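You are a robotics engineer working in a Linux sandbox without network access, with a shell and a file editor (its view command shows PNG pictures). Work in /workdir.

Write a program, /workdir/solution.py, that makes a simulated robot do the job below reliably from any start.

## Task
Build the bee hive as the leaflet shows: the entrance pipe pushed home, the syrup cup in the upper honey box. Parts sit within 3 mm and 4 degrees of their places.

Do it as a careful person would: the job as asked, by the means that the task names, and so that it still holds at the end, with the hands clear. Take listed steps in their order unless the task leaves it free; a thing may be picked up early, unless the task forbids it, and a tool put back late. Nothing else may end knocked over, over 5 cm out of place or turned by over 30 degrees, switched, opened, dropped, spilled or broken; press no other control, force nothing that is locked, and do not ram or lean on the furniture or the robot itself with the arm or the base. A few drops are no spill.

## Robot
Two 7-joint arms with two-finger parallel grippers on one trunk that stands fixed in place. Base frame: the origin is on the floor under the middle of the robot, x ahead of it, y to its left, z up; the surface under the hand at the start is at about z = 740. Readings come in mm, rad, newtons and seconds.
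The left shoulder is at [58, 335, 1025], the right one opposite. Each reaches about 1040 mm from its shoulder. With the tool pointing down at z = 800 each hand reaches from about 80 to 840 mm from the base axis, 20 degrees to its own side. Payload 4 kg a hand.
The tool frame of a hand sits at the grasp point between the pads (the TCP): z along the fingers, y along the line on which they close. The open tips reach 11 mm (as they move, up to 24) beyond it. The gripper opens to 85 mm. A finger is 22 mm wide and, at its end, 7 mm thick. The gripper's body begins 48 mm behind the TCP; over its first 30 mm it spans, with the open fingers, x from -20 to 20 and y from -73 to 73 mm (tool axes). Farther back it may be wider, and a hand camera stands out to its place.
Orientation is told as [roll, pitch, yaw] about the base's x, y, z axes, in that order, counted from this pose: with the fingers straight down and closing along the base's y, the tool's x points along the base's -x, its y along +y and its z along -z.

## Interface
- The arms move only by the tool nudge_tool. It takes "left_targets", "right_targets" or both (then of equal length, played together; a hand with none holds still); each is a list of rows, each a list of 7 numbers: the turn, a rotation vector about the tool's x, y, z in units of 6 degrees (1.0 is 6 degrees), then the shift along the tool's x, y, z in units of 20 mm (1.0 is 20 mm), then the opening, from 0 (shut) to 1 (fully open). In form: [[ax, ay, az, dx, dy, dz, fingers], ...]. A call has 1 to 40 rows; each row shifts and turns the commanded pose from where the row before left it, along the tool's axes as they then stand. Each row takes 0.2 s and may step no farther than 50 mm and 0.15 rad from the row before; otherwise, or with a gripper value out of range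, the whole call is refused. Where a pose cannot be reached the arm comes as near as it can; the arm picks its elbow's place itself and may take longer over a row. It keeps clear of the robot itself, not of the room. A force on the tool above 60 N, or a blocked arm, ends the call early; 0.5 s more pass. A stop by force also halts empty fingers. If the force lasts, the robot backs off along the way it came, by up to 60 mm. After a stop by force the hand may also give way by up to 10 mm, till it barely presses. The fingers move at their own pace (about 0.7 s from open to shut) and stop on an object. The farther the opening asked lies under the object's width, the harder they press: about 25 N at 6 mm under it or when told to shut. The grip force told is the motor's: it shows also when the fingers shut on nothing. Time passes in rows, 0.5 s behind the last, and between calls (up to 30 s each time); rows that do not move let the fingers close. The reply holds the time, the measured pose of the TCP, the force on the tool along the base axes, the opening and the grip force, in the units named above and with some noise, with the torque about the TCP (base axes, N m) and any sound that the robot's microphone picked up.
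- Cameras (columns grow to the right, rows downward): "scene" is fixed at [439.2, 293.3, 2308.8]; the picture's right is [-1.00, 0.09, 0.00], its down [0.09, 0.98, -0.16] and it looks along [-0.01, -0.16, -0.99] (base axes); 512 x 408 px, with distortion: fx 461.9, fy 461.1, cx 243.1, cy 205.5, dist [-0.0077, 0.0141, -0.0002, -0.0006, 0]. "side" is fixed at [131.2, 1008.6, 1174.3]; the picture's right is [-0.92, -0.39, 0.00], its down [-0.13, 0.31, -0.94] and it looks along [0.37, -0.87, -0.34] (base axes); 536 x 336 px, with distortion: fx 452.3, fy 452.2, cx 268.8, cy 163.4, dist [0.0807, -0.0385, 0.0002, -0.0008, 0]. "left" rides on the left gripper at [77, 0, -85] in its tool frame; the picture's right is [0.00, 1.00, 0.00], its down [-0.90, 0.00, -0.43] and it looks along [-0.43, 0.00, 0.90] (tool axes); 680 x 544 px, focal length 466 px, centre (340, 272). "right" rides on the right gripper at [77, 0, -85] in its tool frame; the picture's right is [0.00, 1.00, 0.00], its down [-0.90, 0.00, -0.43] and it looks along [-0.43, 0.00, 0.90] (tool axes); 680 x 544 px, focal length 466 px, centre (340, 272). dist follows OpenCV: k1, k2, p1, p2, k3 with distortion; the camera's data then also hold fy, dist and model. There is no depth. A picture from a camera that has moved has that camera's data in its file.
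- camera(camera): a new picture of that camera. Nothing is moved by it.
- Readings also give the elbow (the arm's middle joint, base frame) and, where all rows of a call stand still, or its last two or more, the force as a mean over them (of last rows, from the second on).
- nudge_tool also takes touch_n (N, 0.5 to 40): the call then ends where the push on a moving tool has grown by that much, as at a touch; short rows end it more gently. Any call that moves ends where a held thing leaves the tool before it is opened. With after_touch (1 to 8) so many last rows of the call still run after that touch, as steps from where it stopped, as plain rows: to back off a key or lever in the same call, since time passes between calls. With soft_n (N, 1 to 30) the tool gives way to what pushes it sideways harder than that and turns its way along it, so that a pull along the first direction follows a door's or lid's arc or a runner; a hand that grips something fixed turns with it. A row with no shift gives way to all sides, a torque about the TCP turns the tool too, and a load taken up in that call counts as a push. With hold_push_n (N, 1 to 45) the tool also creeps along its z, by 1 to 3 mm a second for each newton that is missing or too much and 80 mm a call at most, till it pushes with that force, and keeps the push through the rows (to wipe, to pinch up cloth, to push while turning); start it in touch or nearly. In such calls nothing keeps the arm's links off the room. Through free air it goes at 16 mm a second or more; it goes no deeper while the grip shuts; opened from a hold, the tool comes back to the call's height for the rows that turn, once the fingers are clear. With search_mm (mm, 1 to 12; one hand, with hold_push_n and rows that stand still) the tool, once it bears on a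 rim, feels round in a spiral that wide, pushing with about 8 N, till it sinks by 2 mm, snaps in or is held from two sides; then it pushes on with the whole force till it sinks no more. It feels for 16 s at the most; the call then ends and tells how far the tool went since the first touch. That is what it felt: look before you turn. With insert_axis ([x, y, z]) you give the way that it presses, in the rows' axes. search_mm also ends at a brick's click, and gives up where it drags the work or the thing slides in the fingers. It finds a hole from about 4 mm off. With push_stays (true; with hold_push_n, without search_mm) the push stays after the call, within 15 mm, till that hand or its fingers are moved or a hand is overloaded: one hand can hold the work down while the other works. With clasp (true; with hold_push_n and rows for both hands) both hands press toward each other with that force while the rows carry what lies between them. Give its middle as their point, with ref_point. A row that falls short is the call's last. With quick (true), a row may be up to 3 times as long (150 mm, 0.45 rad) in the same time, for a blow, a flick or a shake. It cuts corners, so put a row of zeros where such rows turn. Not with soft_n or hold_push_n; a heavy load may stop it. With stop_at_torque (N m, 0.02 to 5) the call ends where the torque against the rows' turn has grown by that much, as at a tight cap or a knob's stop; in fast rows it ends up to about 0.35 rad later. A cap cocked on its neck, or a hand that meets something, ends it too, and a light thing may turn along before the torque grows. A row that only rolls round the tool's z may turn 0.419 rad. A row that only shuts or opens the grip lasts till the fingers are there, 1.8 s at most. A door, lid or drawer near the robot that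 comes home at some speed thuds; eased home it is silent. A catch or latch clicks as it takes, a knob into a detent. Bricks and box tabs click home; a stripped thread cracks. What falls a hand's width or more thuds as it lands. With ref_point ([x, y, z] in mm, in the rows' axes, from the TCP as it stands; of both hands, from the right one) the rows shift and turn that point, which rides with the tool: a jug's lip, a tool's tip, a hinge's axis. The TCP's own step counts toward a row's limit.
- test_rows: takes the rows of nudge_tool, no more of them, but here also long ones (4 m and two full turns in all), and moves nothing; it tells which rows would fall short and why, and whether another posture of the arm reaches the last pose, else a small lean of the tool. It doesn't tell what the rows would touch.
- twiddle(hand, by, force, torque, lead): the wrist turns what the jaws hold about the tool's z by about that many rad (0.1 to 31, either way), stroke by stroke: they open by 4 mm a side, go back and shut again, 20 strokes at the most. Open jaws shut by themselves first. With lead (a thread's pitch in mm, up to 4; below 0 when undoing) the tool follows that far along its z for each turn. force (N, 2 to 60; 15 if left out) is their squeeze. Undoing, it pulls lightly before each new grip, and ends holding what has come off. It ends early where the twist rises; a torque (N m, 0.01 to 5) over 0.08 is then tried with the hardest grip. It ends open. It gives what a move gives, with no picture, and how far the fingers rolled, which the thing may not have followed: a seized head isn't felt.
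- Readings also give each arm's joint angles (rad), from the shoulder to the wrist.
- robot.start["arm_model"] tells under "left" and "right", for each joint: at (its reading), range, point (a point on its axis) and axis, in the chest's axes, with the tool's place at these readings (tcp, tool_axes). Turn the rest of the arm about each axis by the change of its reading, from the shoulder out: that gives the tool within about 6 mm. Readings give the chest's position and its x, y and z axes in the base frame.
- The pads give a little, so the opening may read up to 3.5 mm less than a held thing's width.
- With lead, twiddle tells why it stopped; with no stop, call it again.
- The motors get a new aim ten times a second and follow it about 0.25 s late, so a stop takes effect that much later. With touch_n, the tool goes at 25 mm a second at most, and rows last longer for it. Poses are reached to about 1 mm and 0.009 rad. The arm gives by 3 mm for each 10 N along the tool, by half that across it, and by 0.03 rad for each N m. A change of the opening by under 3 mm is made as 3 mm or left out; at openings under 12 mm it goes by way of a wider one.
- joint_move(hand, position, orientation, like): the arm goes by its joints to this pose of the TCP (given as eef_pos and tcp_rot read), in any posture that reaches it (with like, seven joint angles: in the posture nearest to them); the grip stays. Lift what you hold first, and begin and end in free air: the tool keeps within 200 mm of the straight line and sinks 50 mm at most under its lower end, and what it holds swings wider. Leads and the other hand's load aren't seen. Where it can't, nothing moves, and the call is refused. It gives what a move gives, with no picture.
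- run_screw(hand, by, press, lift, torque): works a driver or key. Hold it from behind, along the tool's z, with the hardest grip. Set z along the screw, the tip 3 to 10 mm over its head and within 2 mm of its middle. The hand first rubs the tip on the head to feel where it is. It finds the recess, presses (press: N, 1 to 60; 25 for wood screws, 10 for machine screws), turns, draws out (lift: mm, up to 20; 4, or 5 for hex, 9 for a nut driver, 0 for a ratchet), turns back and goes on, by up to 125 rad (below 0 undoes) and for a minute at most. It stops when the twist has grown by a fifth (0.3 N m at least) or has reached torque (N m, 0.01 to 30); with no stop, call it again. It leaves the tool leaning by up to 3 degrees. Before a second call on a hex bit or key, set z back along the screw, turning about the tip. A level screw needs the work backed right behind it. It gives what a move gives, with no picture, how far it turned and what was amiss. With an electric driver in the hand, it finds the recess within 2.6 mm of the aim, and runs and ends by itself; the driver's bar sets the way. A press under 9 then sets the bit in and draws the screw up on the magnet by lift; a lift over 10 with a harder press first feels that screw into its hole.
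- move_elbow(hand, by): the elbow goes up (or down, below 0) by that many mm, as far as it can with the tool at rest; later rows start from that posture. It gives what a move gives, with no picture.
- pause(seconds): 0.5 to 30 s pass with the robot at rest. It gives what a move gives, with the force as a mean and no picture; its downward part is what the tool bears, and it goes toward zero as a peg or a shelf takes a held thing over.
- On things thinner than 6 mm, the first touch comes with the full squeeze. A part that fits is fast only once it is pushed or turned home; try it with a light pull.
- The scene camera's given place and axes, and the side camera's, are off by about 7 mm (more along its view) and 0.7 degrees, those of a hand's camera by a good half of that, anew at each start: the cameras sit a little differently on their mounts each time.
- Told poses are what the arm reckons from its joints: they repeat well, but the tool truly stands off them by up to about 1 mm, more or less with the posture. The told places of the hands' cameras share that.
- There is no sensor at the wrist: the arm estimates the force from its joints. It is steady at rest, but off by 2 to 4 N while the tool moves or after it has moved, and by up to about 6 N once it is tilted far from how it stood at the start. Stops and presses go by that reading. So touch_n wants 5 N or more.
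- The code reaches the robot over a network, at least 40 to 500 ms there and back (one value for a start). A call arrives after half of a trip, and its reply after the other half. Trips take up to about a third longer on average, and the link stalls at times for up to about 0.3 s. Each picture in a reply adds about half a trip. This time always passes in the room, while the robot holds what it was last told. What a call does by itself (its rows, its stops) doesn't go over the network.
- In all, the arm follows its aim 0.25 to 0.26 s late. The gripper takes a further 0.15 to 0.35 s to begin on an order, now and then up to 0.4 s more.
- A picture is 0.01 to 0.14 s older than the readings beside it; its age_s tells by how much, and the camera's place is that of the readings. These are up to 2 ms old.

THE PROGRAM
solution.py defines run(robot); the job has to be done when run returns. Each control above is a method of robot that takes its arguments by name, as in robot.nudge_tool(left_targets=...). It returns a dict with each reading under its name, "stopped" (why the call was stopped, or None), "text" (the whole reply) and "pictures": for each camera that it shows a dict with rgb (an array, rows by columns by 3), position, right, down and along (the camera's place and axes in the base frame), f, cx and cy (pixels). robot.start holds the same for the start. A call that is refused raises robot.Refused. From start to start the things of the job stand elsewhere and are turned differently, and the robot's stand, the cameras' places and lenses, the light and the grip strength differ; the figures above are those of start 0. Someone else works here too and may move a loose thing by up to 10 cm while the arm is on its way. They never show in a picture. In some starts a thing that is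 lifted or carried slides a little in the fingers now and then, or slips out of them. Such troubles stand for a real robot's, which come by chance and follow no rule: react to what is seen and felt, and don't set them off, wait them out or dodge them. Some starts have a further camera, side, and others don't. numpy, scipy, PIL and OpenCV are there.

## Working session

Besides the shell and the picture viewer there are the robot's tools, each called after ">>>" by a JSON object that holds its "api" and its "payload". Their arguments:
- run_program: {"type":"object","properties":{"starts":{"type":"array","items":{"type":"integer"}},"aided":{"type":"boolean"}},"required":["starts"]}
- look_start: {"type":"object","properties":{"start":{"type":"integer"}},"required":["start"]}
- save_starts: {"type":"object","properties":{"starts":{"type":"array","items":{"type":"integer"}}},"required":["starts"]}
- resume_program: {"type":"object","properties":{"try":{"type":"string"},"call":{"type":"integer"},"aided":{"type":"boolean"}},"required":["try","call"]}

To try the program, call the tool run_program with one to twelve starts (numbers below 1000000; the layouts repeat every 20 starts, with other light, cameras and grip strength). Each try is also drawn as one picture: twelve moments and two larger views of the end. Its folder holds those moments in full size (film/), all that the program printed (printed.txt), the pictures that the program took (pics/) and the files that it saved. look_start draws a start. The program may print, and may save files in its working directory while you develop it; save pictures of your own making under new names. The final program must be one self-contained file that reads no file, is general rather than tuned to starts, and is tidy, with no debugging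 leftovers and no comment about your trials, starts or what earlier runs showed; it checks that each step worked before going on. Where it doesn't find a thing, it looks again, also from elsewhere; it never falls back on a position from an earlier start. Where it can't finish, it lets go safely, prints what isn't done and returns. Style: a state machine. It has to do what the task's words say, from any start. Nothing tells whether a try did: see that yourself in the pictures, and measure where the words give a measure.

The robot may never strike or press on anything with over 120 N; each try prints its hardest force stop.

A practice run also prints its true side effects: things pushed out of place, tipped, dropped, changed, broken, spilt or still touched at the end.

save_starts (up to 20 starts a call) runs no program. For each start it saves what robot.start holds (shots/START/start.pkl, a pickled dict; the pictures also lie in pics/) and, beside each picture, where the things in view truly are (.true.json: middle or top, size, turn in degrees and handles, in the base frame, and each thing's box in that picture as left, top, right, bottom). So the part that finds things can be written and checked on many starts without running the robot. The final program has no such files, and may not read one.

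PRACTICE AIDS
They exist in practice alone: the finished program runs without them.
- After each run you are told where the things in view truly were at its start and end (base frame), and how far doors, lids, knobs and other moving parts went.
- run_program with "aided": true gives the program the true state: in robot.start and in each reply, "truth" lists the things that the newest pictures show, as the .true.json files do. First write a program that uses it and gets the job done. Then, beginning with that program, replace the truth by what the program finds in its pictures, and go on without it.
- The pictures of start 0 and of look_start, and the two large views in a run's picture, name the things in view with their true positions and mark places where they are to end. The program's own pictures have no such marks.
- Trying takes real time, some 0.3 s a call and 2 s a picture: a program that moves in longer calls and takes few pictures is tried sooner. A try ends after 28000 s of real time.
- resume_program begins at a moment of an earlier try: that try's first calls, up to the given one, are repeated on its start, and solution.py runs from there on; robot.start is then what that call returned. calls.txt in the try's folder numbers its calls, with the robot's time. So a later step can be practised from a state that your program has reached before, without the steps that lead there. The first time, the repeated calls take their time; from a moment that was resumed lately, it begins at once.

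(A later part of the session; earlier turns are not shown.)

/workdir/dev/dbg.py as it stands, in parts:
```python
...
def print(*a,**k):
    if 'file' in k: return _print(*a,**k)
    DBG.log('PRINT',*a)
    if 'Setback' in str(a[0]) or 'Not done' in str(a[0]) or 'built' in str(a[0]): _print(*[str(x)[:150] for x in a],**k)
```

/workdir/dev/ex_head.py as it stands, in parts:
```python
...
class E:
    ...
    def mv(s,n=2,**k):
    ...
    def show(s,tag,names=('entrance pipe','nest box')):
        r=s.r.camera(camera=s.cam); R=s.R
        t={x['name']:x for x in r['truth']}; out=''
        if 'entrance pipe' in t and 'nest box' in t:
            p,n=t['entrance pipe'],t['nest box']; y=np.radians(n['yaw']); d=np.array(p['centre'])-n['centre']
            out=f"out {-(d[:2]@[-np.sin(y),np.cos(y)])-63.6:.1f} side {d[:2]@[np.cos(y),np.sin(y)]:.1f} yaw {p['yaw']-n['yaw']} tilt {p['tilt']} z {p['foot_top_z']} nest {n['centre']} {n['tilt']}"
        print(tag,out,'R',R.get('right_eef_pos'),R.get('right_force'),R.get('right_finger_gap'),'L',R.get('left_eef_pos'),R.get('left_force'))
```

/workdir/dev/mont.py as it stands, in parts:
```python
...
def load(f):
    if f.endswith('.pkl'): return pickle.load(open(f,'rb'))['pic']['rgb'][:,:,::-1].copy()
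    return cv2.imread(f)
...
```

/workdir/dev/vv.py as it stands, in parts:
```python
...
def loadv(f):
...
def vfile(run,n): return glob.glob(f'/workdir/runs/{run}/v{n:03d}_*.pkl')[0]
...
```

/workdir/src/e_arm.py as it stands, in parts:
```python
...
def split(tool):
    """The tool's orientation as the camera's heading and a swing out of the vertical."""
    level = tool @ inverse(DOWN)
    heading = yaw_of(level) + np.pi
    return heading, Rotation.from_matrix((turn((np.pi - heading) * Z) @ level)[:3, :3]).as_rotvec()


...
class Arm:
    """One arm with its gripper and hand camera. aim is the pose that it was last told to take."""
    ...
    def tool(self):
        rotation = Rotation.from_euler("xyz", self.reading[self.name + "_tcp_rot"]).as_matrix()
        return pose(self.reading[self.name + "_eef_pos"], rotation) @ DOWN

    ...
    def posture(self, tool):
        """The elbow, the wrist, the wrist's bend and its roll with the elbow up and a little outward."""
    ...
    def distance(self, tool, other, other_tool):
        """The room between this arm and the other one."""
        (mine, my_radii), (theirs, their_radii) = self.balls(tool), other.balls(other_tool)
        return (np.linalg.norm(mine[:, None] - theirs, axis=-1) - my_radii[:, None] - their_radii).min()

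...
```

```bash
cd /workdir; head -c 2500 runs/015_start2/printed.txt | cut -c1-160 | head -12
cat >> dev/ex_head.py <<'EOF'
    def brief(s):
        r=s.r.camera(camera=s.cam); t={x['name']:x for x in r['truth']}
        p,n=t['entrance pipe'],t['nest box']; y=np.radians(n['yaw']); d=np.array(p['centre'])-n['centre']
        return f"[o{-(d[:2]@[-np.sin(y),np.cos(y)])-63.6:.1f} y{p['yaw']-n['yaw']:.0f} t{p['tilt']} h{p['foot_top_z'][1]-p['foot_top_z'][0]:.0f}]"
EOF
cat dev/ex_head.py - > solution.py <<'EOF'
def run(robot):
    e=E(robot,{'left':6,'right':12}); y=np.array([0.988,0.156,0]); x=np.array([0.156,-0.988,0]); z=np.array([0,0,1.]); O=[0,0,0]
    e.mv(right=-3*y,left=4*y); e.show('relaxed')
    e.op['left']=34; e.mv(left=O,n=1); e.mv(left=[0,0,30],n=4); e.show('holder off')
    def cycle(tag,off=(0,0,0),roll=0):
        v=off[0]*x+off[1]*y+off[2]*z
        w=roll*y; piv=np.cross(np.radians(w),[0,0,19.5])
        e.mv(right=[*(v+piv),*w]); e.op['right']=12; e.mv(right=O,n=1); e.mv(right=1.5*y); a=e.brief(); f=e.R['right_force']; p=e.R['right_eef_pos']
        e.op['right']=40; e.mv(right=O,n=1); b=e.brief(); robot.pause(seconds=3); c=e.brief(); robot.pause(seconds=20); d=e.brief()
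        print(tag,off,roll,a,b,c,d,f,p)
        e.mv(right=[*(-v-piv-1.5*y),*-w])
    e.op['right']=40; e.mv(right=O,n=1); print(e.brief())
    for off,roll in (((0,0,0),0),((0,0,0),0),((1,0,0),0),((-1,0,0),0),((0,0,0),2),((0,0,0),-2),((0,0,0),4),((0,0,0),-4),((0,0,0),0)):
        cycle('c',off,roll)
EOF
```

```text
start out 0.2 side 0.0 yaw 0.0 tilt 1 z [774.0, 798.0] nest [452.0, -8.0, 794.0] 0 R [370.2, -21.5, 804.9] [-9.7, -1.4, 2.2] 24.1 L [507.5, 1.6, 811.8] [11.5, 1
push out 0.3 side 1.0 yaw 0.0 tilt 1 z [773.0, 798.0] nest [452.0, -7.0, 794.0] 0 R [369.9, -21.5, 804.9] [-12.3, -1.7, -0.3] 24.1 L [507.0, 2.0, 811.8] [13.6, 
push out -0.6 side 1.2 yaw 0.0 tilt 1 z [773.0, 798.0] nest [451.0, -7.0, 794.0] 0 R [369.8, -21.5, 805.0] [-16.0, -2.0, 1.2] 24.1 L [506.7, 2.1, 812.1] [16.2, 
push out 0.3 side 1.0 yaw 0.0 tilt 1 z [773.0, 798.0] nest [452.0, -7.0, 794.0] 0 R [370.0, -21.3, 804.9] [-18.6, -3.0, 0.9] 24.1 L [506.8, 2.5, 812.1] [18.4, 2
push out 0.3 side 1.0 yaw 0.0 tilt 1 z [774.0, 798.0] nest [452.0, -6.0, 794.0] 0 R [370.9, -20.5, 804.7] [-22.4, -2.7, -0.2] 24.1 L [506.9, 3.1, 812.7] [20.7, 
push out 0.3 side 1.0 yaw 0.0 tilt 1 z [773.0, 798.0] nest [452.0, -6.0, 794.0] 1 R [371.1, -20.3, 804.5] [-25.6, -4.0, 2.5] 24.1 L [506.7, 3.6, 813.4] [22.5, 3
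push out -0.6 side 1.2 yaw 0.0 tilt 1 z [773.0, 798.0] nest [452.0, -6.0, 795.0] 1 R [371.6, -19.9, 804.3] [-28.5, -4.9, 3.7] 24.1 L [506.9, 4.0, 813.9] [24.2, 
push out -0.6 side 0.1 yaw 0.0 tilt 1 z [773.0, 798.0] nest [452.0, -6.0, 795.0] 1 R [371.8, -19.8, 804.2] [-30.7, -4.5, 4.4] 24.1 L [507.0, 3.9, 814.0] [26.7, 
push out -0.6 side 0.1 yaw 0.0 tilt 2 z [773.0, 798.0] nest [452.0, -6.0, 795.0] 2 R [372.3, -19.7, 803.9] [-31.9, -6.0, 5.5] 24.1 L [506.5, 4.3, 814.9] [29.2, 
back out -0.6 side 0.1 yaw 0.0 tilt 2 z [773.0, 798.0] nest [452.0, -6.0, 795.0] 1 R [372.5, -19.8, 803.9] [-28.6, -4.7, 3.8] 24.1 L [506.7, 4.2, 814.8] [25.2, 
back out -0.6 side 1.2 yaw 0.0 tilt 2 z [773.0, 798.0] nest [452.0, -6.0, 795.0] 2 R [372.5, -19.8, 803.8] [-24.8, -4.3, 1.5] 24.1 L [506.7, 3.8, 815.0] [23.6, 
back out 0.3 side 1.0 yaw 0.0 tilt 2 z [773.0, 798.0] nest [452.0, -6.0, 795.0] 2 R [372.4, -20.0, 803.7] [-22.5, -3.5, 2.1] 24.1 L [506.6, 3.2, 815.0] [22.0, 2
```

>>> {"api": "resume_program", "payload": {"try": "012_start2", "call": 109, "aided": true}}

```text
start 2: the program ran to its end; ended at 514 s after 106 calls; force stops 0; side effects: none; picture: runs/017_start2/film.png
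truly, at the start (base frame, mm): hive floor middle [431.0, -11.0, 757.0], turned -81.0 degrees; nest box middle [401.0, 165.0, 771.0], turned -173.0 degrees; brood box middle [556.0, -206.0, 766.0], turned -14.0 degrees; honey box middle [389.0, -228.0, 762.0], turned -84.0 degrees; honey box middle [579.0, 221.0, 762.0], turned -170.0 degrees; syrup cup middle [283.0, 194.0, 752.0], turned 29.0 degrees; inner cover middle [539.0, 396.0, 750.0], turned -153.0 degrees; hive roof middle [547.0, -446.0, 772.0], turned 90.0 degrees; entrance pipe middle [373.0, -372.0, 752.0], turned 72.0 degrees; hive leaflet middle [804.0, 7.0, 873.0], turned -92.0 degrees
truly, at the end (base frame, mm): hive floor middle [435.0, -11.0, 757.0], turned -81.0 degrees; nest box middle [453.0, -8.0, 793.0], turned -81.0 degrees; brood box middle [556.0, -206.0, 766.0], turned -14.0 degrees; honey box middle [389.0, -228.0, 762.0], turned -84.0 degrees; honey box middle [579.0, 221.0, 762.0], turned -170.0 degrees; syrup cup middle [283.0, 194.0, 752.0], turned 29.0 degrees; inner cover middle [539.0, 396.0, 750.0], turned -153.0 degrees; hive roof middle [547.0, -446.0, 772.0], turned 90.0 degrees; entrance pipe middle [389.0, -18.0, 785.0], turned -81.0 degrees; hive leaflet middle [804.0, 7.0, 873.0], turned -92.0 degrees
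relaxed out 0.2 side 0.0 yaw 0.0 tilt 1 z [774.0, 798.0] nest [452.0, -8.0, 794.0] 0 R [369.5, -21.4, 804.8] [-4.4, 0.4, -0.2] 24.1 L [507.0, 0.8, 811.8] [4.9, 1.7, 1.0]
holder off out 0.2 side 0.0 yaw 0.0 tilt 1 z [774.0, 798.0] nest [453.0, -8.0, 793.0] 0 R [370.7, -21.4, 804.9] [-1.3, 0.4, -0.2] 24.1 L [504.1, -0.8, 840.8] [-0.1, -1.3, 0.0]
[o1.2 y0 t4 h27]
c (0, 0, 0) 0 [o1.2 y0 t4 h27] [o1.2 y0 t4 h27] [o1.2 y0 t4 h27] [o1.2 y0 t4 h27] [-3.7, -0.5, 0.1] [370.8, -21.3, 805.1]
c (0, 0, 0) 0 [o1.2 y0 t3 h27] [o1.2 y0 t4 h27] [o1.2 y0 t4 h27] [o1.2 y0 t4 h27] [-0.8, -0.5, 1.0] [371.0, -21.3, 805.4]
c (1, 0, 0) 0 [o0.2 y0 t3 h27] [o1.2 y0 t4 h27] [o1.2 y0 t4 h27] [o1.2 y0 t4 h27] [-2.9, 0.3, 0.4] [371.5, -22.1, 805.7]
c (-1, 0, 0) 0 [o1.2 y0 t4 h27] [o1.2 y0 t4 h27] [o1.2 y0 t4 h27] [o1.2 y0 t4 h27] [-2.7, 0.3, 0.6] [371.3, -20.9, 805.6]
c (0, 0, 0) 2 [o1.2 y1 t4 h27] [o1.2 y0 t5 h29] [o1.2 y0 t5 h29] [o1.2 y0 t5 h29] [-3.0, -0.3, 0.7] [371.1, -22.0, 805.7]
c (0, 0, 0) -2 [o1.2 y0 t5 h28] [o1.2 y0 t5 h29] [o1.2 y0 t5 h29] [o1.2 y0 t5 h29] [-2.8, -0.7, -0.1] [370.9, -20.7, 805.3]
c (0, 0, 0) 4 [o0.2 y0 t5 h27] [o1.2 y0 t6 h29] [o1.2 y0 t6 h29] [o1.2 y0 t6 h29] [-1.4, 0.3, 0.7] [371.5, -22.7, 805.1]
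c (0, 0, 0) -4 [o0.2 y0 t5 h27] [o1.2 y0 t6 h29] [o1.2 y0 t6 h29] [o1.2 y0 t6 h29] [-1.5, -0.6, 3.0] [371.9, -19.9, 805.0]
c (0, 0, 0) 0 [o0.2 y0 t3 h27] [o1.2 y0 t4 h27] [o1.2 y0 t4 h27] [o1.2 y0 t4 h27] [-3.7, -0.8, 0.4] [371.3, -21.3, 804.9]
```

```bash
cd /workdir; export OMP_NUM_THREADS=1; grep -n "held_pipe\|inhand pipe\|falls short\|fell short" runs/012_start3/log.txt | cut -c1-200 | head -30; grep -n -B6 "falls short of" runs/012_start4/log.txt | cut -c1-250| head -20; grep -n -B8 "falls short of" runs/012_start3/log.txt | cut -c1-250| head -20;  sed -n 245,256p runs/012_start2/log.txt | cut -c1-220
```

```text
52:    pic 23 held_pipe right call=73
53:    inhand pipe [1.2 -0.1 -0.9 -0.4 -3.7 0.2] sup 0.42 n 106 true-est [-0.2 -0.5 -0.1] yaw -0.0 tilt 0
61:    pic 24 held_pipe right call=75
62:    inhand pipe [0.2 1.1 -0.2 -0.3 0.0 0.1] sup 0.67 n 63 true-est [-0.2 -2.2 -0.7] yaw 0.1 tilt 0
87:    pic 29 held_pipe right call=99
88:    inhand pipe [-2.8 0.8 4.1 -0.1 -0.2 0.2] sup 0.67 n 79 true-est [-2.0 0.7 4.3] yaw 0.6 tilt 0
93:    PRINT Setback: the left hand falls short of its place
100:    pic 30 held_pipe right call=104
101:    inhand pipe [2.0 0.0 -2.8 0.4 0.8 -0.0] sup 0.80 n 75 true-est [-0.3 -1.3 -0.6] yaw 0.1 tilt 3
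126:    pic 35 held_pipe left call=130
127:    inhand pipe [-0.7 -0.2 1.0 0.5 -0.6 0.3] sup 0.77 n 75 true-est [-1.8 1.7 1.3] yaw 0.0 tilt 0
137:    pic 37 held_pipe left call=140
138:    inhand pipe [1.3 0.3 -2.0 0.3 2.1 0.6] sup 0.69 n 69 true-est [-1.4 -0.8 -0.5] yaw 1.6 tilt 1
140:    pic 38 held_pipe left call=143
141:    inhand pipe [-0.2 -0.1 0.0 -0.2 0.1 0.3] sup 0.69 n 70 true-est [-1.1 -0.9 -0.8] yaw 1.8 tilt 2
92-    fit nest [0.4 -0.9 -0.2 0.0 0.0 0.1] sup 0.66 q 0.55 n 12 true-est [1.2 -0.1 -1.0] yaw -0.2 tilt 0
93-    aligned [0.1 0.2 -0.1 -0.3 -0.0 0.2] bias [1.7 -0.2 -0.5 -0.1 -0.1 -0.2]
94-    <29.5 -0N>    <26.6 2N>    <23.7 -2N>    <20.9 -2N>    <17.8 0N>    <14.5 -1N>    <11.8 -1N>    <8.7 -1N>    <5.5 -0N>    <2.8 1N>    <-0.2 1N>    <-0.3 4N>    <-0.2 8N>    <-0.6 11N>    
95-== release pipe t=239.3 call=118 cpu=28
96-    
97-== verify pipe t=249.5 call=124 cpu=28
98:    PRINT Setback: the left hand falls short of its place
85-    fit pipe [-0.7 -0.3 0.1 0.0 0.0 -0.3] sup 0.83 q 0.82 n 98 true-est [0.3 -1.4 0.4] yaw 0.4 tilt 0
86-    gap 24.0 F [-0.  2. -0.] [0.3 -0.3 -0.2 0.0 -0.3 -0.1]
87-    pic 29 held_pipe right call=99
88-    inhand pipe [-2.8 0.8 4.1 -0.1 -0.2 0.2] sup 0.67 n 79 true-est [-2.0 0.7 4.3] yaw 0.6 tilt 0
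89-    
90-== bring pipe t=207.1 call=99 cpu=44
91-    
92-== brace pipe t=212.9 call=100 cpu=44
93:    PRINT Setback: the left hand falls short of its place
    fit honey [-0.5 -0.3 -0.1 -0.0 -0.1 -0.0] sup 0.77 q 0.73 n 230 true-est [-0.8 0.3 -0.5] yaw -0.1 tilt 0
    gap 18.1 F [ 0. -0.  3.] [-0.1 0.2 0.1 0.1 -0.1 0.0]
    pic 61 held_honey left call=251
    inhand honey [0.1 -0.3 -0.2 0.1 -0.2 -0.1] sup 0.75 n 161 true-est [-0.8 -0.1 -1.6] yaw -0.2 tilt 0
    
== bring honey t=474.0 call=251 cpu=34
    STOP left stopped in row 11 (left hand): the held thing left the tool; the commanded pose is now the measured one
    TEXT heard: thud
    PRINT Setback: the left hand was stopped: stopped in row 11 (left hand): the held thing left the tool; the commanded pose is now the measured one
    
== recover honey t=477.0 call=252 cpu=34
    
```

```bash
cd /workdir; export OMP_NUM_THREADS=1; python3 dev/vv.py 012_start3 23 24 29 30 35 37;  sed -n 256,285p runs/012_start2/log.txt | grep -v "^ *$"| cut -c1-200; sed -n '140,200p' runs/012_start3/log.txt | grep -v "^ *$"| cut -c1-250 | head -30
```

```text
== choose honey t=480.3 call=254 cpu=34
    pic 62 at_honey left call=256
    fit honey [-2.3 -6.3 0.2 0.0 -0.0 -5.8] sup 0.25 q 0.04 n 275 true-est [26.8 24.6 -0.1] yaw -1.6 tilt 0
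    search honey [(array([535., 160., 741.]), np.float64(0.49))]
    pic 63 at_honey left call=258
    fit honey [0.1 -0.2 0.4 -0.0 0.0 0.1] sup 0.83 q 0.69 n 292 true-est [0.5 0.2 -1.2] yaw -0.4 tilt 0
    plan honey left 0.15 True [ 0.  0. -0.] False
== inspect honey t=484.1 call=258 cpu=35
    pic 64 at_honey left call=260
    fit honey [0.1 -0.4 -0.3 0.0 0.0 0.1] sup 0.79 q 0.66 n 338 true-est [0.7 -0.4 -0.3] yaw 0.3 tilt 0
    pic 65 at_honey left call=262
    fit honey [-0.4 0.1 -0.2 0.1 0.0 0.0] sup 0.83 q 0.69 n 338 true-est [0.2 -0.0 -1.0] yaw -0.4 tilt 0
    plan honey left 0.15 True [ 0.  0. -0.] False
== pick honey t=492.0 call=262 cpu=35
    pic 66 over_honey left call=264
    fit honey [-0.1 -0.3 -0.3 0.1 -0.0 -0.0] sup 0.80 q 0.67 n 228 true-est [0.3 -0.3 -0.8] yaw -0.4 tilt 0
    gap 18.1 F [-0.  1.  3.] [0.5 0.6 -0.4 0.2 -0.1 -0.2]
    pic 67 held_honey left call=272
    inhand honey [0.2 0.4 0.3 -0.1 0.2 -0.1] sup 0.78 n 151 true-est [0.2 -0.8 -1.1] yaw -0.5 tilt 0
== bring honey t=505.0 call=272 cpu=36
    pic 68 held_honey left call=274
    inhand honey [-0.3 -0.2 -0.1 0.0 -0.0 0.1] sup 0.74 n 150 true-est [0.7 0.4 -1.5] yaw -0.5 tilt 0
    fit honey [0.1 -0.1 -0.0 -0.0 0.0 0.2] sup 0.69 q 0.00 n 72 true-est [0.8 -0.3 -0.2] yaw 0.1 tilt 0
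== set_down honey t=509.1 call=274 cpu=36
    aligned [-0.1 1.0 17.9 0.4 0.1 0.2] bias [-0.3 0.2 -0.2 0.2 -0.0 0.0]
    pic 38 held_pipe left call=143
    inhand pipe [-0.2 -0.1 0.0 -0.2 0.1 0.3] sup 0.69 n 70 true-est [-1.1 -0.9 -0.8] yaw 1.8 tilt 2
    fit nest [-1.8 -1.2 0.3 0.0 -0.0 -0.1] sup 0.71 q 0.59 n 34 true-est [-0.5 0.7 -0.0] yaw -0.2 tilt 0
    aligned [-0.3 0.5 -0.4 -0.1 0.3 -0.0] bias [1.0 -0.7 -0.2 0.2 -0.0 0.1]
    <30.1 2N>    <26.8 2N>    <24.3 2N>    <20.9 1N>    <18.6 0N>    <14.5 1N>    <11.5 4N>    <8.8 2N>    <5.6 3N>    <3.2 4N>    <3.0 6N>    <2.8 9N>    <2.7 13N>    <2.6 16N>    <1.9 20N>    <1.2 23N>    
== release pipe t=334.2 call=170 cpu=46
== verify pipe t=342.2 call=176 cpu=46
    pic 39 at_pipe left call=180
    fit nest [-2.1 -2.6 0.0 -0.0 0.1 1.2] sup 0.76 q 0.63 n 272 true-est [-0.8 0.5 0.8] yaw -0.4 tilt 0
    verify [0.6 0.8 0.1 0.0 -0.0 -0.6] 0.11 39
    pic 40 at_pipe left call=182
    fit nest [0.2 -0.5 0.8 -0.1 0.0 0.0] sup 0.78 q 0.65 n 247 true-est [-1.0 0.1 0.1] yaw -0.5 tilt 0
    verify [2.9 2.8 0.1 -0.4 -0.9 1.0] 0.02 75
    PRINT Setback: the entrance pipe does not sit right
== recover pipe t=354.1 call=182 cpu=47
== choose pipe t=354.1 call=182 cpu=47
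    pic 41 at_pipe left call=184
    fit pipe [-0.6 9.0 -0.0 -0.0 0.0 2.3] sup 0.34 q 0.03 n 57 true-est [13.9 13.9 -4.6] yaw 3.4 tilt 13
    search pipe []
    pic 42 at_pipe left call=186
    fit pipe [0.0 8.9 0.0 -0.0 -0.0 2.8] sup 0.36 q 0.04 n 57 true-est [14.1 13.5 -4.6] yaw 3.0 tilt 13
    search pipe []
    pic 43 at_pipe left call=188
    pic 44 at_pipe left call=190
    search pipe [(array([386.,  52., 740.]), np.float64(0.26))]
    pic 45 at_pipe left call=192
    fit pipe [0.0 0.0 0.0 0.0 0.0 0.0] sup 0.00 q 0.00 n 0 true-est [129.4 42.8 28.4] yaw 100.1 tilt 13
    search pipe []
    pic 46 at_pipe left call=194
    pic 47 at_pipe left call=196
```

View /tmp/m.png

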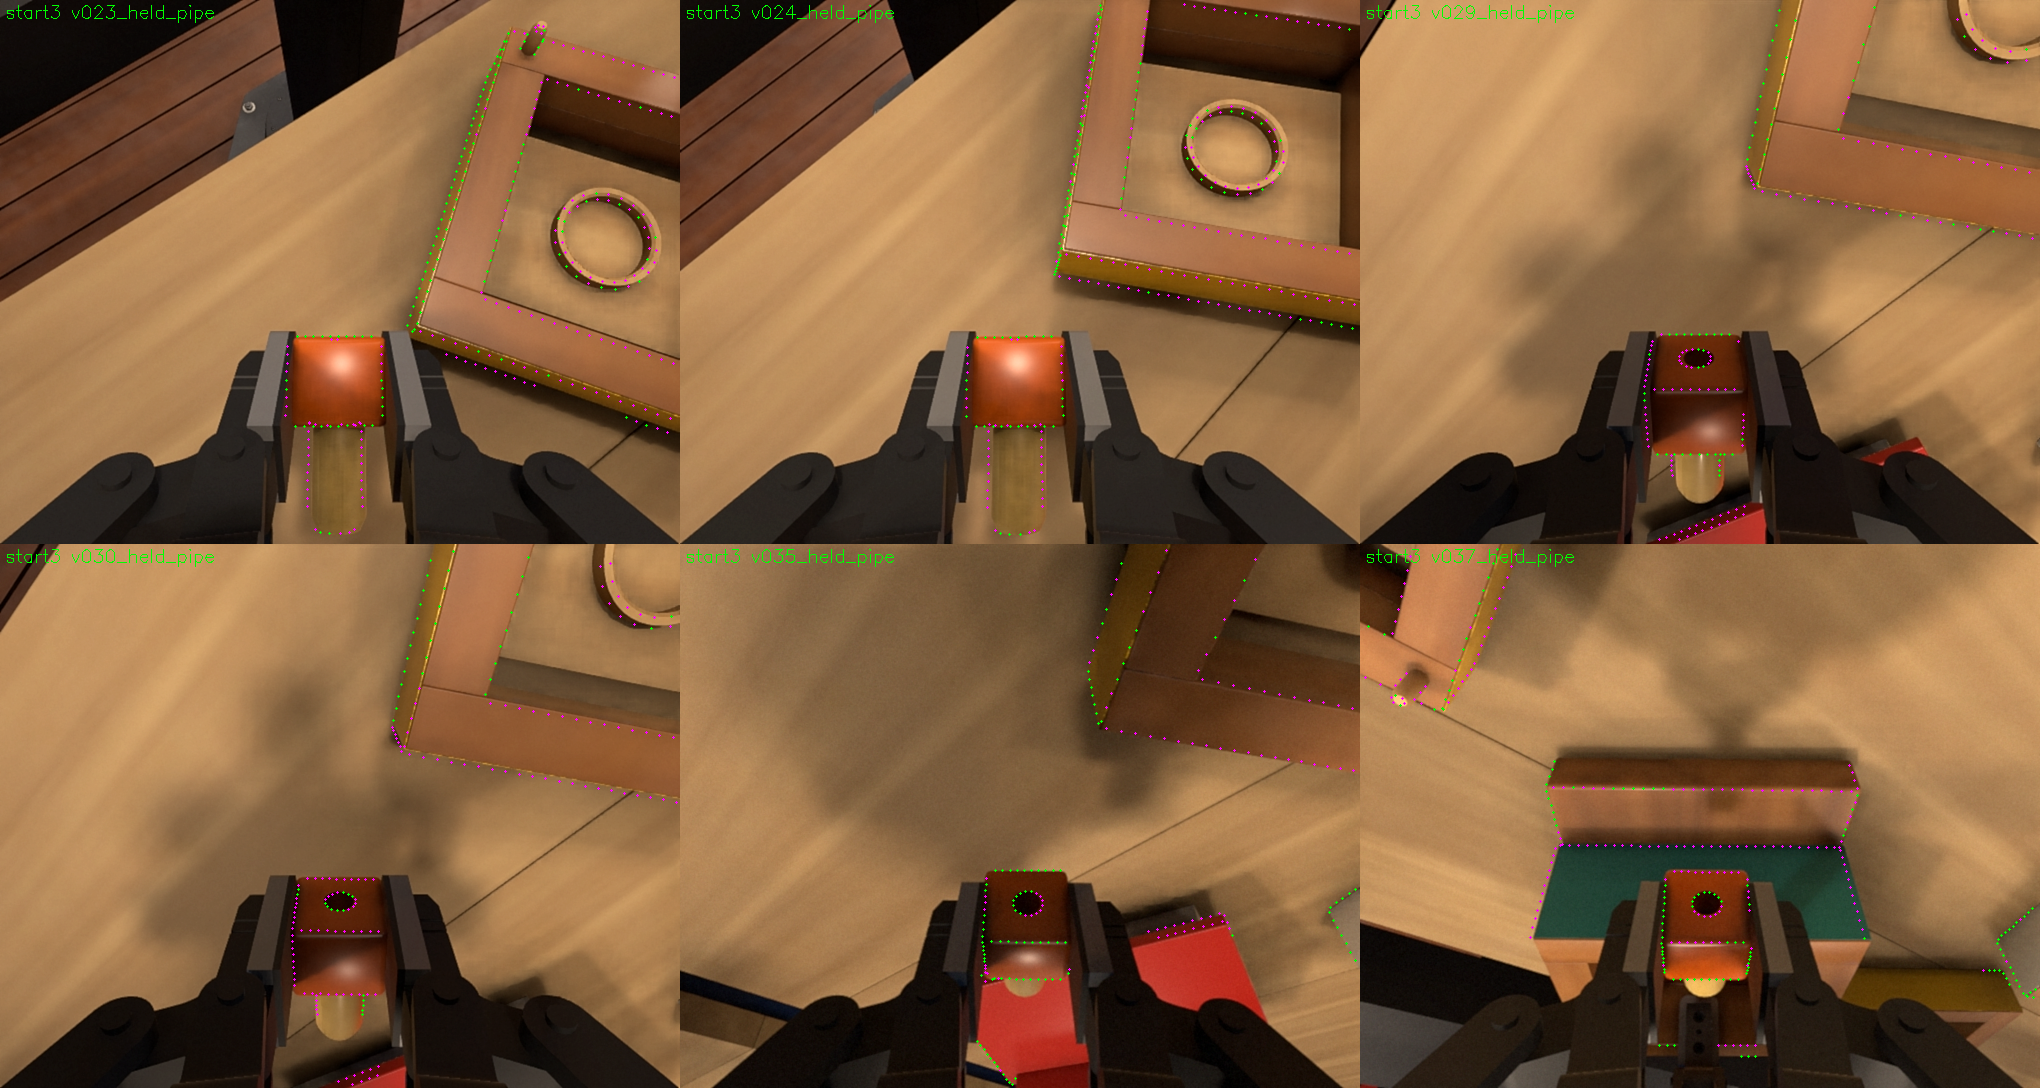

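```bash
cd /workdir; export OMP_NUM_THREADS=1; cat > /tmp/t2.py <<'EOF'
import pickle,glob,sys
for run,ns in (('012_start4',range(24,33)),('012_start3',range(28,33))):
    for n in ns:
        f=glob.glob(f'/workdir/runs/{run}/v{n:03d}_*.pkl')[0]; p=pickle.load(open(f,'rb')); r=p['read']
        print(run[4:],f.split('/')[-1][:-4],p['hand'][0],r['t'],r['left_eef_pos'],r['left_tcp_rot'],r['left_joint angles'],r['left_elbow'])
d=pickle.load(open(glob.glob('/workdir/shots/*/start.pkl')[0],'rb')); print(d['arm_model']['left']['range'])
EOF
python3 /tmp/t2.py; sed -n 126,134p runs/012_start4/calls.txt;  sed -n 100,110p runs/012_start3/calls.txt
```

```text
start4 v024_held_nest l 142.1 [632.8, 32.0, 860.4] [0.011, 0.174, 2.955] [0.215, 0.925, -0.618, 1.183, 0.635, 1.042, -0.695] [388.0, 264.8, 1281.0]
start4 v025_at_nest l 156.8 [611.6, 92.5, 963.6] [0.003, 0.173, 2.949] [0.068, 0.738, -0.712, 1.229, 0.565, 1.19, -0.592] [339.9, 317.9, 1339.1]
start4 v026_at_nest r 167.9 [331.2, 429.3, 1090.1] [0.002, -0.003, -2.796] [-0.901, -0.042, -0.511, 1.752, -0.023, 1.429, 0.047] [41.9, 317.1, 1444.9]
start4 v027_at_pipe r 171.9 [331.2, 429.1, 1090.1] [0.002, -0.003, -2.796] [-0.901, -0.042, -0.511, 1.752, -0.023, 1.429, 0.047] [41.9, 317.1, 1444.9]
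start4 v028_over_pipe r 174.9 [331.2, 429.2, 1090.1] [0.002, -0.003, -2.796] [-0.901, -0.042, -0.511, 1.752, -0.023, 1.429, 0.047] [41.9, 317.1, 1444.9]
start4 v029_held_pipe r 186.3 [331.2, 429.1, 1090.1] [0.002, -0.003, -2.796] [-0.901, -0.042, -0.511, 1.752, -0.023, 1.429, 0.047] [41.9, 317.1, 1444.9]
start4 v030_over_nest l 198.2 [702.5, 80.7, 859.3] [0.0, 0.354, 1.379] [-0.024, 1.227, -0.958, 0.693, 0.541, 1.374, 1.285] [454.0, 347.9, 1172.0]
start4 v031_held_pipe r 208.1 [700.7, 82.1, 815.3] [0.0, 0.347, 1.379] [-0.038, 1.267, -0.932, 0.757, 0.553, 1.285, 1.283] [459.1, 353.0, 1156.0]
start4 v032_held_pipe r 212.7 [700.7, 82.1, 815.3] [-0.002, 0.347, 1.379] [-0.038, 1.265, -0.932, 0.759, 0.553, 1.283, 1.285] [459.1, 354.0, 1155.9]
start3 v028_over_pipe r 197.4 [329.7, 429.7, 1089.3] [-0.002, 0.009, -2.793] [-0.848, -0.056, -0.456, 1.766, -0.023, 1.417, 0.047] [38.1, 313.8, 1445.0]
start3 v029_held_pipe r 207.1 [329.8, 429.6, 1089.2] [-0.002, 0.007, -2.793] [-0.848, -0.056, -0.456, 1.766, -0.023, 1.417, 0.047] [38.0, 314.9, 1445.0]
start3 v030_held_pipe r 224.3 [397.6, 171.6, 914.2] [-0.004, -0.279, 1.234] [0.021, 0.541, -0.913, 1.892, 0.723, 1.18, 0.641] [272.0, 334.0, 1388.1]
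start3 v031_at_pipe r 242.3 [329.6, 429.9, 1090.2] [0.002, 0.0, -2.794] [-0.796, -0.049, -0.407, 1.759, -0.021, 1.428, 0.047] [39.9, 318.0, 1444.9]
start3 v032_at_nest l 251.9 [444.9, 54.9, 965.7] [-0.002, 0.003, -2.51] [0.176, 0.562, -0.719, 1.513, 0.387, 1.213, -1.587] [277.9, 298.2, 1383.1]
[[-3.05433, 3.05433], [-2.19911, 2.19911], [-3.05433, 3.05433], [0.03491, 2.53073], [-3.05433, 3.05433], [-2.04204, 2.04204], [-3.05433, 3.05433]]
126 247.8 s nudge_tool
127 249.5 s nudge_tool
128 251.3 s nudge_tool
129 252.2 s nudge_tool
130 259.7 s nudge_tool
131 261.6 s nudge_tool
132 261.8 s camera
133 266.5 s nudge_tool
134 272.1 s nudge_tool
100 206.0 s nudge_tool
101 207.1 s nudge_tool
102 207.2 s camera
103 212.9 s nudge_tool
104 217.6 s nudge_tool
105 218.5 s nudge_tool
106 224.3 s nudge_tool
107 224.4 s camera
108 226.5 s nudge_tool
109 227.8 s nudge_tool
110 229.0 s nudge_tool
```

```bash
cd /workdir; export OMP_NUM_THREADS=1; cat > dev/armx.py <<'EOF'
exec(open('/workdir/dev/vv.py').read()); exec(open('/workdir/src/e_arm.py').read()); exec(open('/workdir/src/f_plan.py').read())
START=pickle.load(open(sorted(glob.glob('/workdir/shots/*/start.pkl'))[0],'rb'))
def arms_at(read):
    r=dict(START); r.update(read); return [Arm(None,r,h) for h in HANDS]
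EOF
cat > /tmp/t3.py <<'EOF'
exec(open('/workdir/dev/armx.py').read())
for run,n in (('012_start3',37),('012_start3',38),('012_start4',31),('012_start4',32),('012_start4',33),('012_start2',27),('012_start0',27)):
    v=loadv(vfile(run,n)); L,R=arms_at(v.p['read']); r=v.p['read']
    print(run,n,round(L.distance(L.tool(),R,R.tool())),r['left_eef_pos'],r['left_tcp_rot'],r['right_eef_pos'],r['right_tcp_rot'],(L.posture(L.tool())[0]-r['left_elbow']).round(),(R.posture(R.tool())[0]-r['right_elbow']).round())
EOF
python3 /tmp/t3.py
cat dev/ex_head.py - > solution.py <<'EOF'
def run(robot):
    print(robot.start['text'][:1800])
EOF
```

```text
012_start3 37 69 [550.0, 130.3, 848.6] [0.005, -0.342, -2.503] [407.2, 28.2, 810.9] [0.004, -0.004, -0.937] [-26. -72.  39.] [-56.  44.  31.]
012_start3 38 79 [547.1, 131.1, 802.6] [0.007, -0.377, -2.485] [407.2, 28.2, 810.8] [0.004, -0.004, -0.937] [-24. -78.  43.] [-56.  44.  31.]
012_start4 31 35 [700.7, 82.1, 815.3] [0.0, 0.347, 1.379] [535.2, 108.6, 848.2] [0.002, 0.019, -0.194] [-21. -66.  42.] [-65.  53.  53.]
012_start4 32 43 [700.7, 82.1, 815.3] [-0.002, 0.347, 1.379] [533.6, 108.7, 802.7] [0.009, 0.021, -0.185] [-22. -67.  43.] [-65.  58.  56.]
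012_start4 33 457 [568.5, 136.3, 949.3] [-0.005, 0.168, 1.651] [330.0, -429.6, 1087.8] [-0.005, -0.002, 2.791] [-36. -68.  34.] [-16. -71.  -7.]
012_start2 27 71 [505.1, 0.1, 812.4] [-0.002, 0.002, 1.719] [334.3, -26.8, 806.9] [0.016, -0.194, 0.15] [-51. -55.  34.] [-107.   58.   66.]
012_start0 27 79 [305.0, 19.6, 812.2] [0.0, -0.005, 1.169] [465.6, -47.7, 804.0] [0.003, -0.342, 2.74] [-67. -39.  33.] [-25.  44.  21.]
```

>>> {"api": "resume_program", "payload": {"try": "012_start3", "call": 105}}

```text
start 3: the program ran to its end; ended at 219 s after 0 calls; force stops 0; side effects: hive entrance is still touched; picture: runs/018_start3/film.png
truly, at the start (base frame, mm): hive floor middle [467.0, 70.0, 757.0], turned 126.0 degrees; nest box middle [399.0, 275.0, 771.0], turned -168.0 degrees; brood box middle [616.0, -162.0, 766.0], turned -61.0 degrees; honey box middle [417.0, -165.0, 762.0], turned 35.0 degrees; honey box middle [579.0, 280.0, 762.0], turned 92.0 degrees; syrup cup middle [367.0, 466.0, 752.0], turned -90.0 degrees; inner cover middle [674.0, 484.0, 750.0], turned 3.0 degrees; hive roof middle [584.0, -378.0, 772.0], turned 165.0 degrees; entrance pipe middle [410.0, -297.0, 752.0], turned -126.0 degrees
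truly, at the end (base frame, mm): hive floor middle [467.0, 70.0, 757.0], turned 126.0 degrees; nest box middle [453.0, 61.0, 793.0], turned 126.0 degrees; brood box middle [616.0, -162.0, 766.0], turned -61.0 degrees; honey box middle [417.0, -165.0, 762.0], turned 35.0 degrees; honey box middle [579.0, 280.0, 762.0], turned 92.0 degrees; syrup cup middle [367.0, 466.0, 752.0], turned -90.0 degrees; inner cover middle [674.0, 484.0, 750.0], turned 3.0 degrees; hive roof middle [584.0, -378.0, 772.0], turned 165.0 degrees; entrance pipe middle [531.0, 120.0, 832.0], turned 127.0 degrees; hive leaflet middle [834.0, 133.0, 873.0], turned -89.0 degrees
t: 218.5
left_eef_pos: [397.6, 171.8, 914.2]
left_tcp_rot: [-0.002, -0.279, 1.234]
left_force: [1.4, 1.4, 1.5]
left_moment: [-0.52, 0.24, -0.05]
left_finger_gap: 34.8
left_grasp_force: 0.0
left_joint angles: [0.021, 0.541, -0.911, 1.89, 0.723, 1.18, 0.641]
left_elbow: [271.9, 332.8, 1388.1]
left hand out of reach, approached as far as the arm can: row 1 (row 1: the arm would meet the other arm; short by 14.0 mm and 0.087 rad)
right_eef_pos: [544.0, 130.2, 848.0]
right_tcp_rot: [-0.005, 0.0, -2.5]
right_force: [1.2, 1.2, 0.0]
right_moment: [-0.24, 0.24, -0.03]
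right_finger_gap: 24.0
right_grasp_force: 25.6
right_joint angles: [0.733, 1.045, -0.072, 0.782, 0.058, 1.314, -0.141]
right_elbow: [334.2, -91.0, 1236.0]
left joints allow a turn about the tool's z of: [0.0, -4.014]
chest position: [0.3, 0.1, 1024.8]
chest axes: [[1.0, 0.0, -0.0001], [0.0, 1.0, 0.0], [0.0001, 0.0, 1.0]]
```

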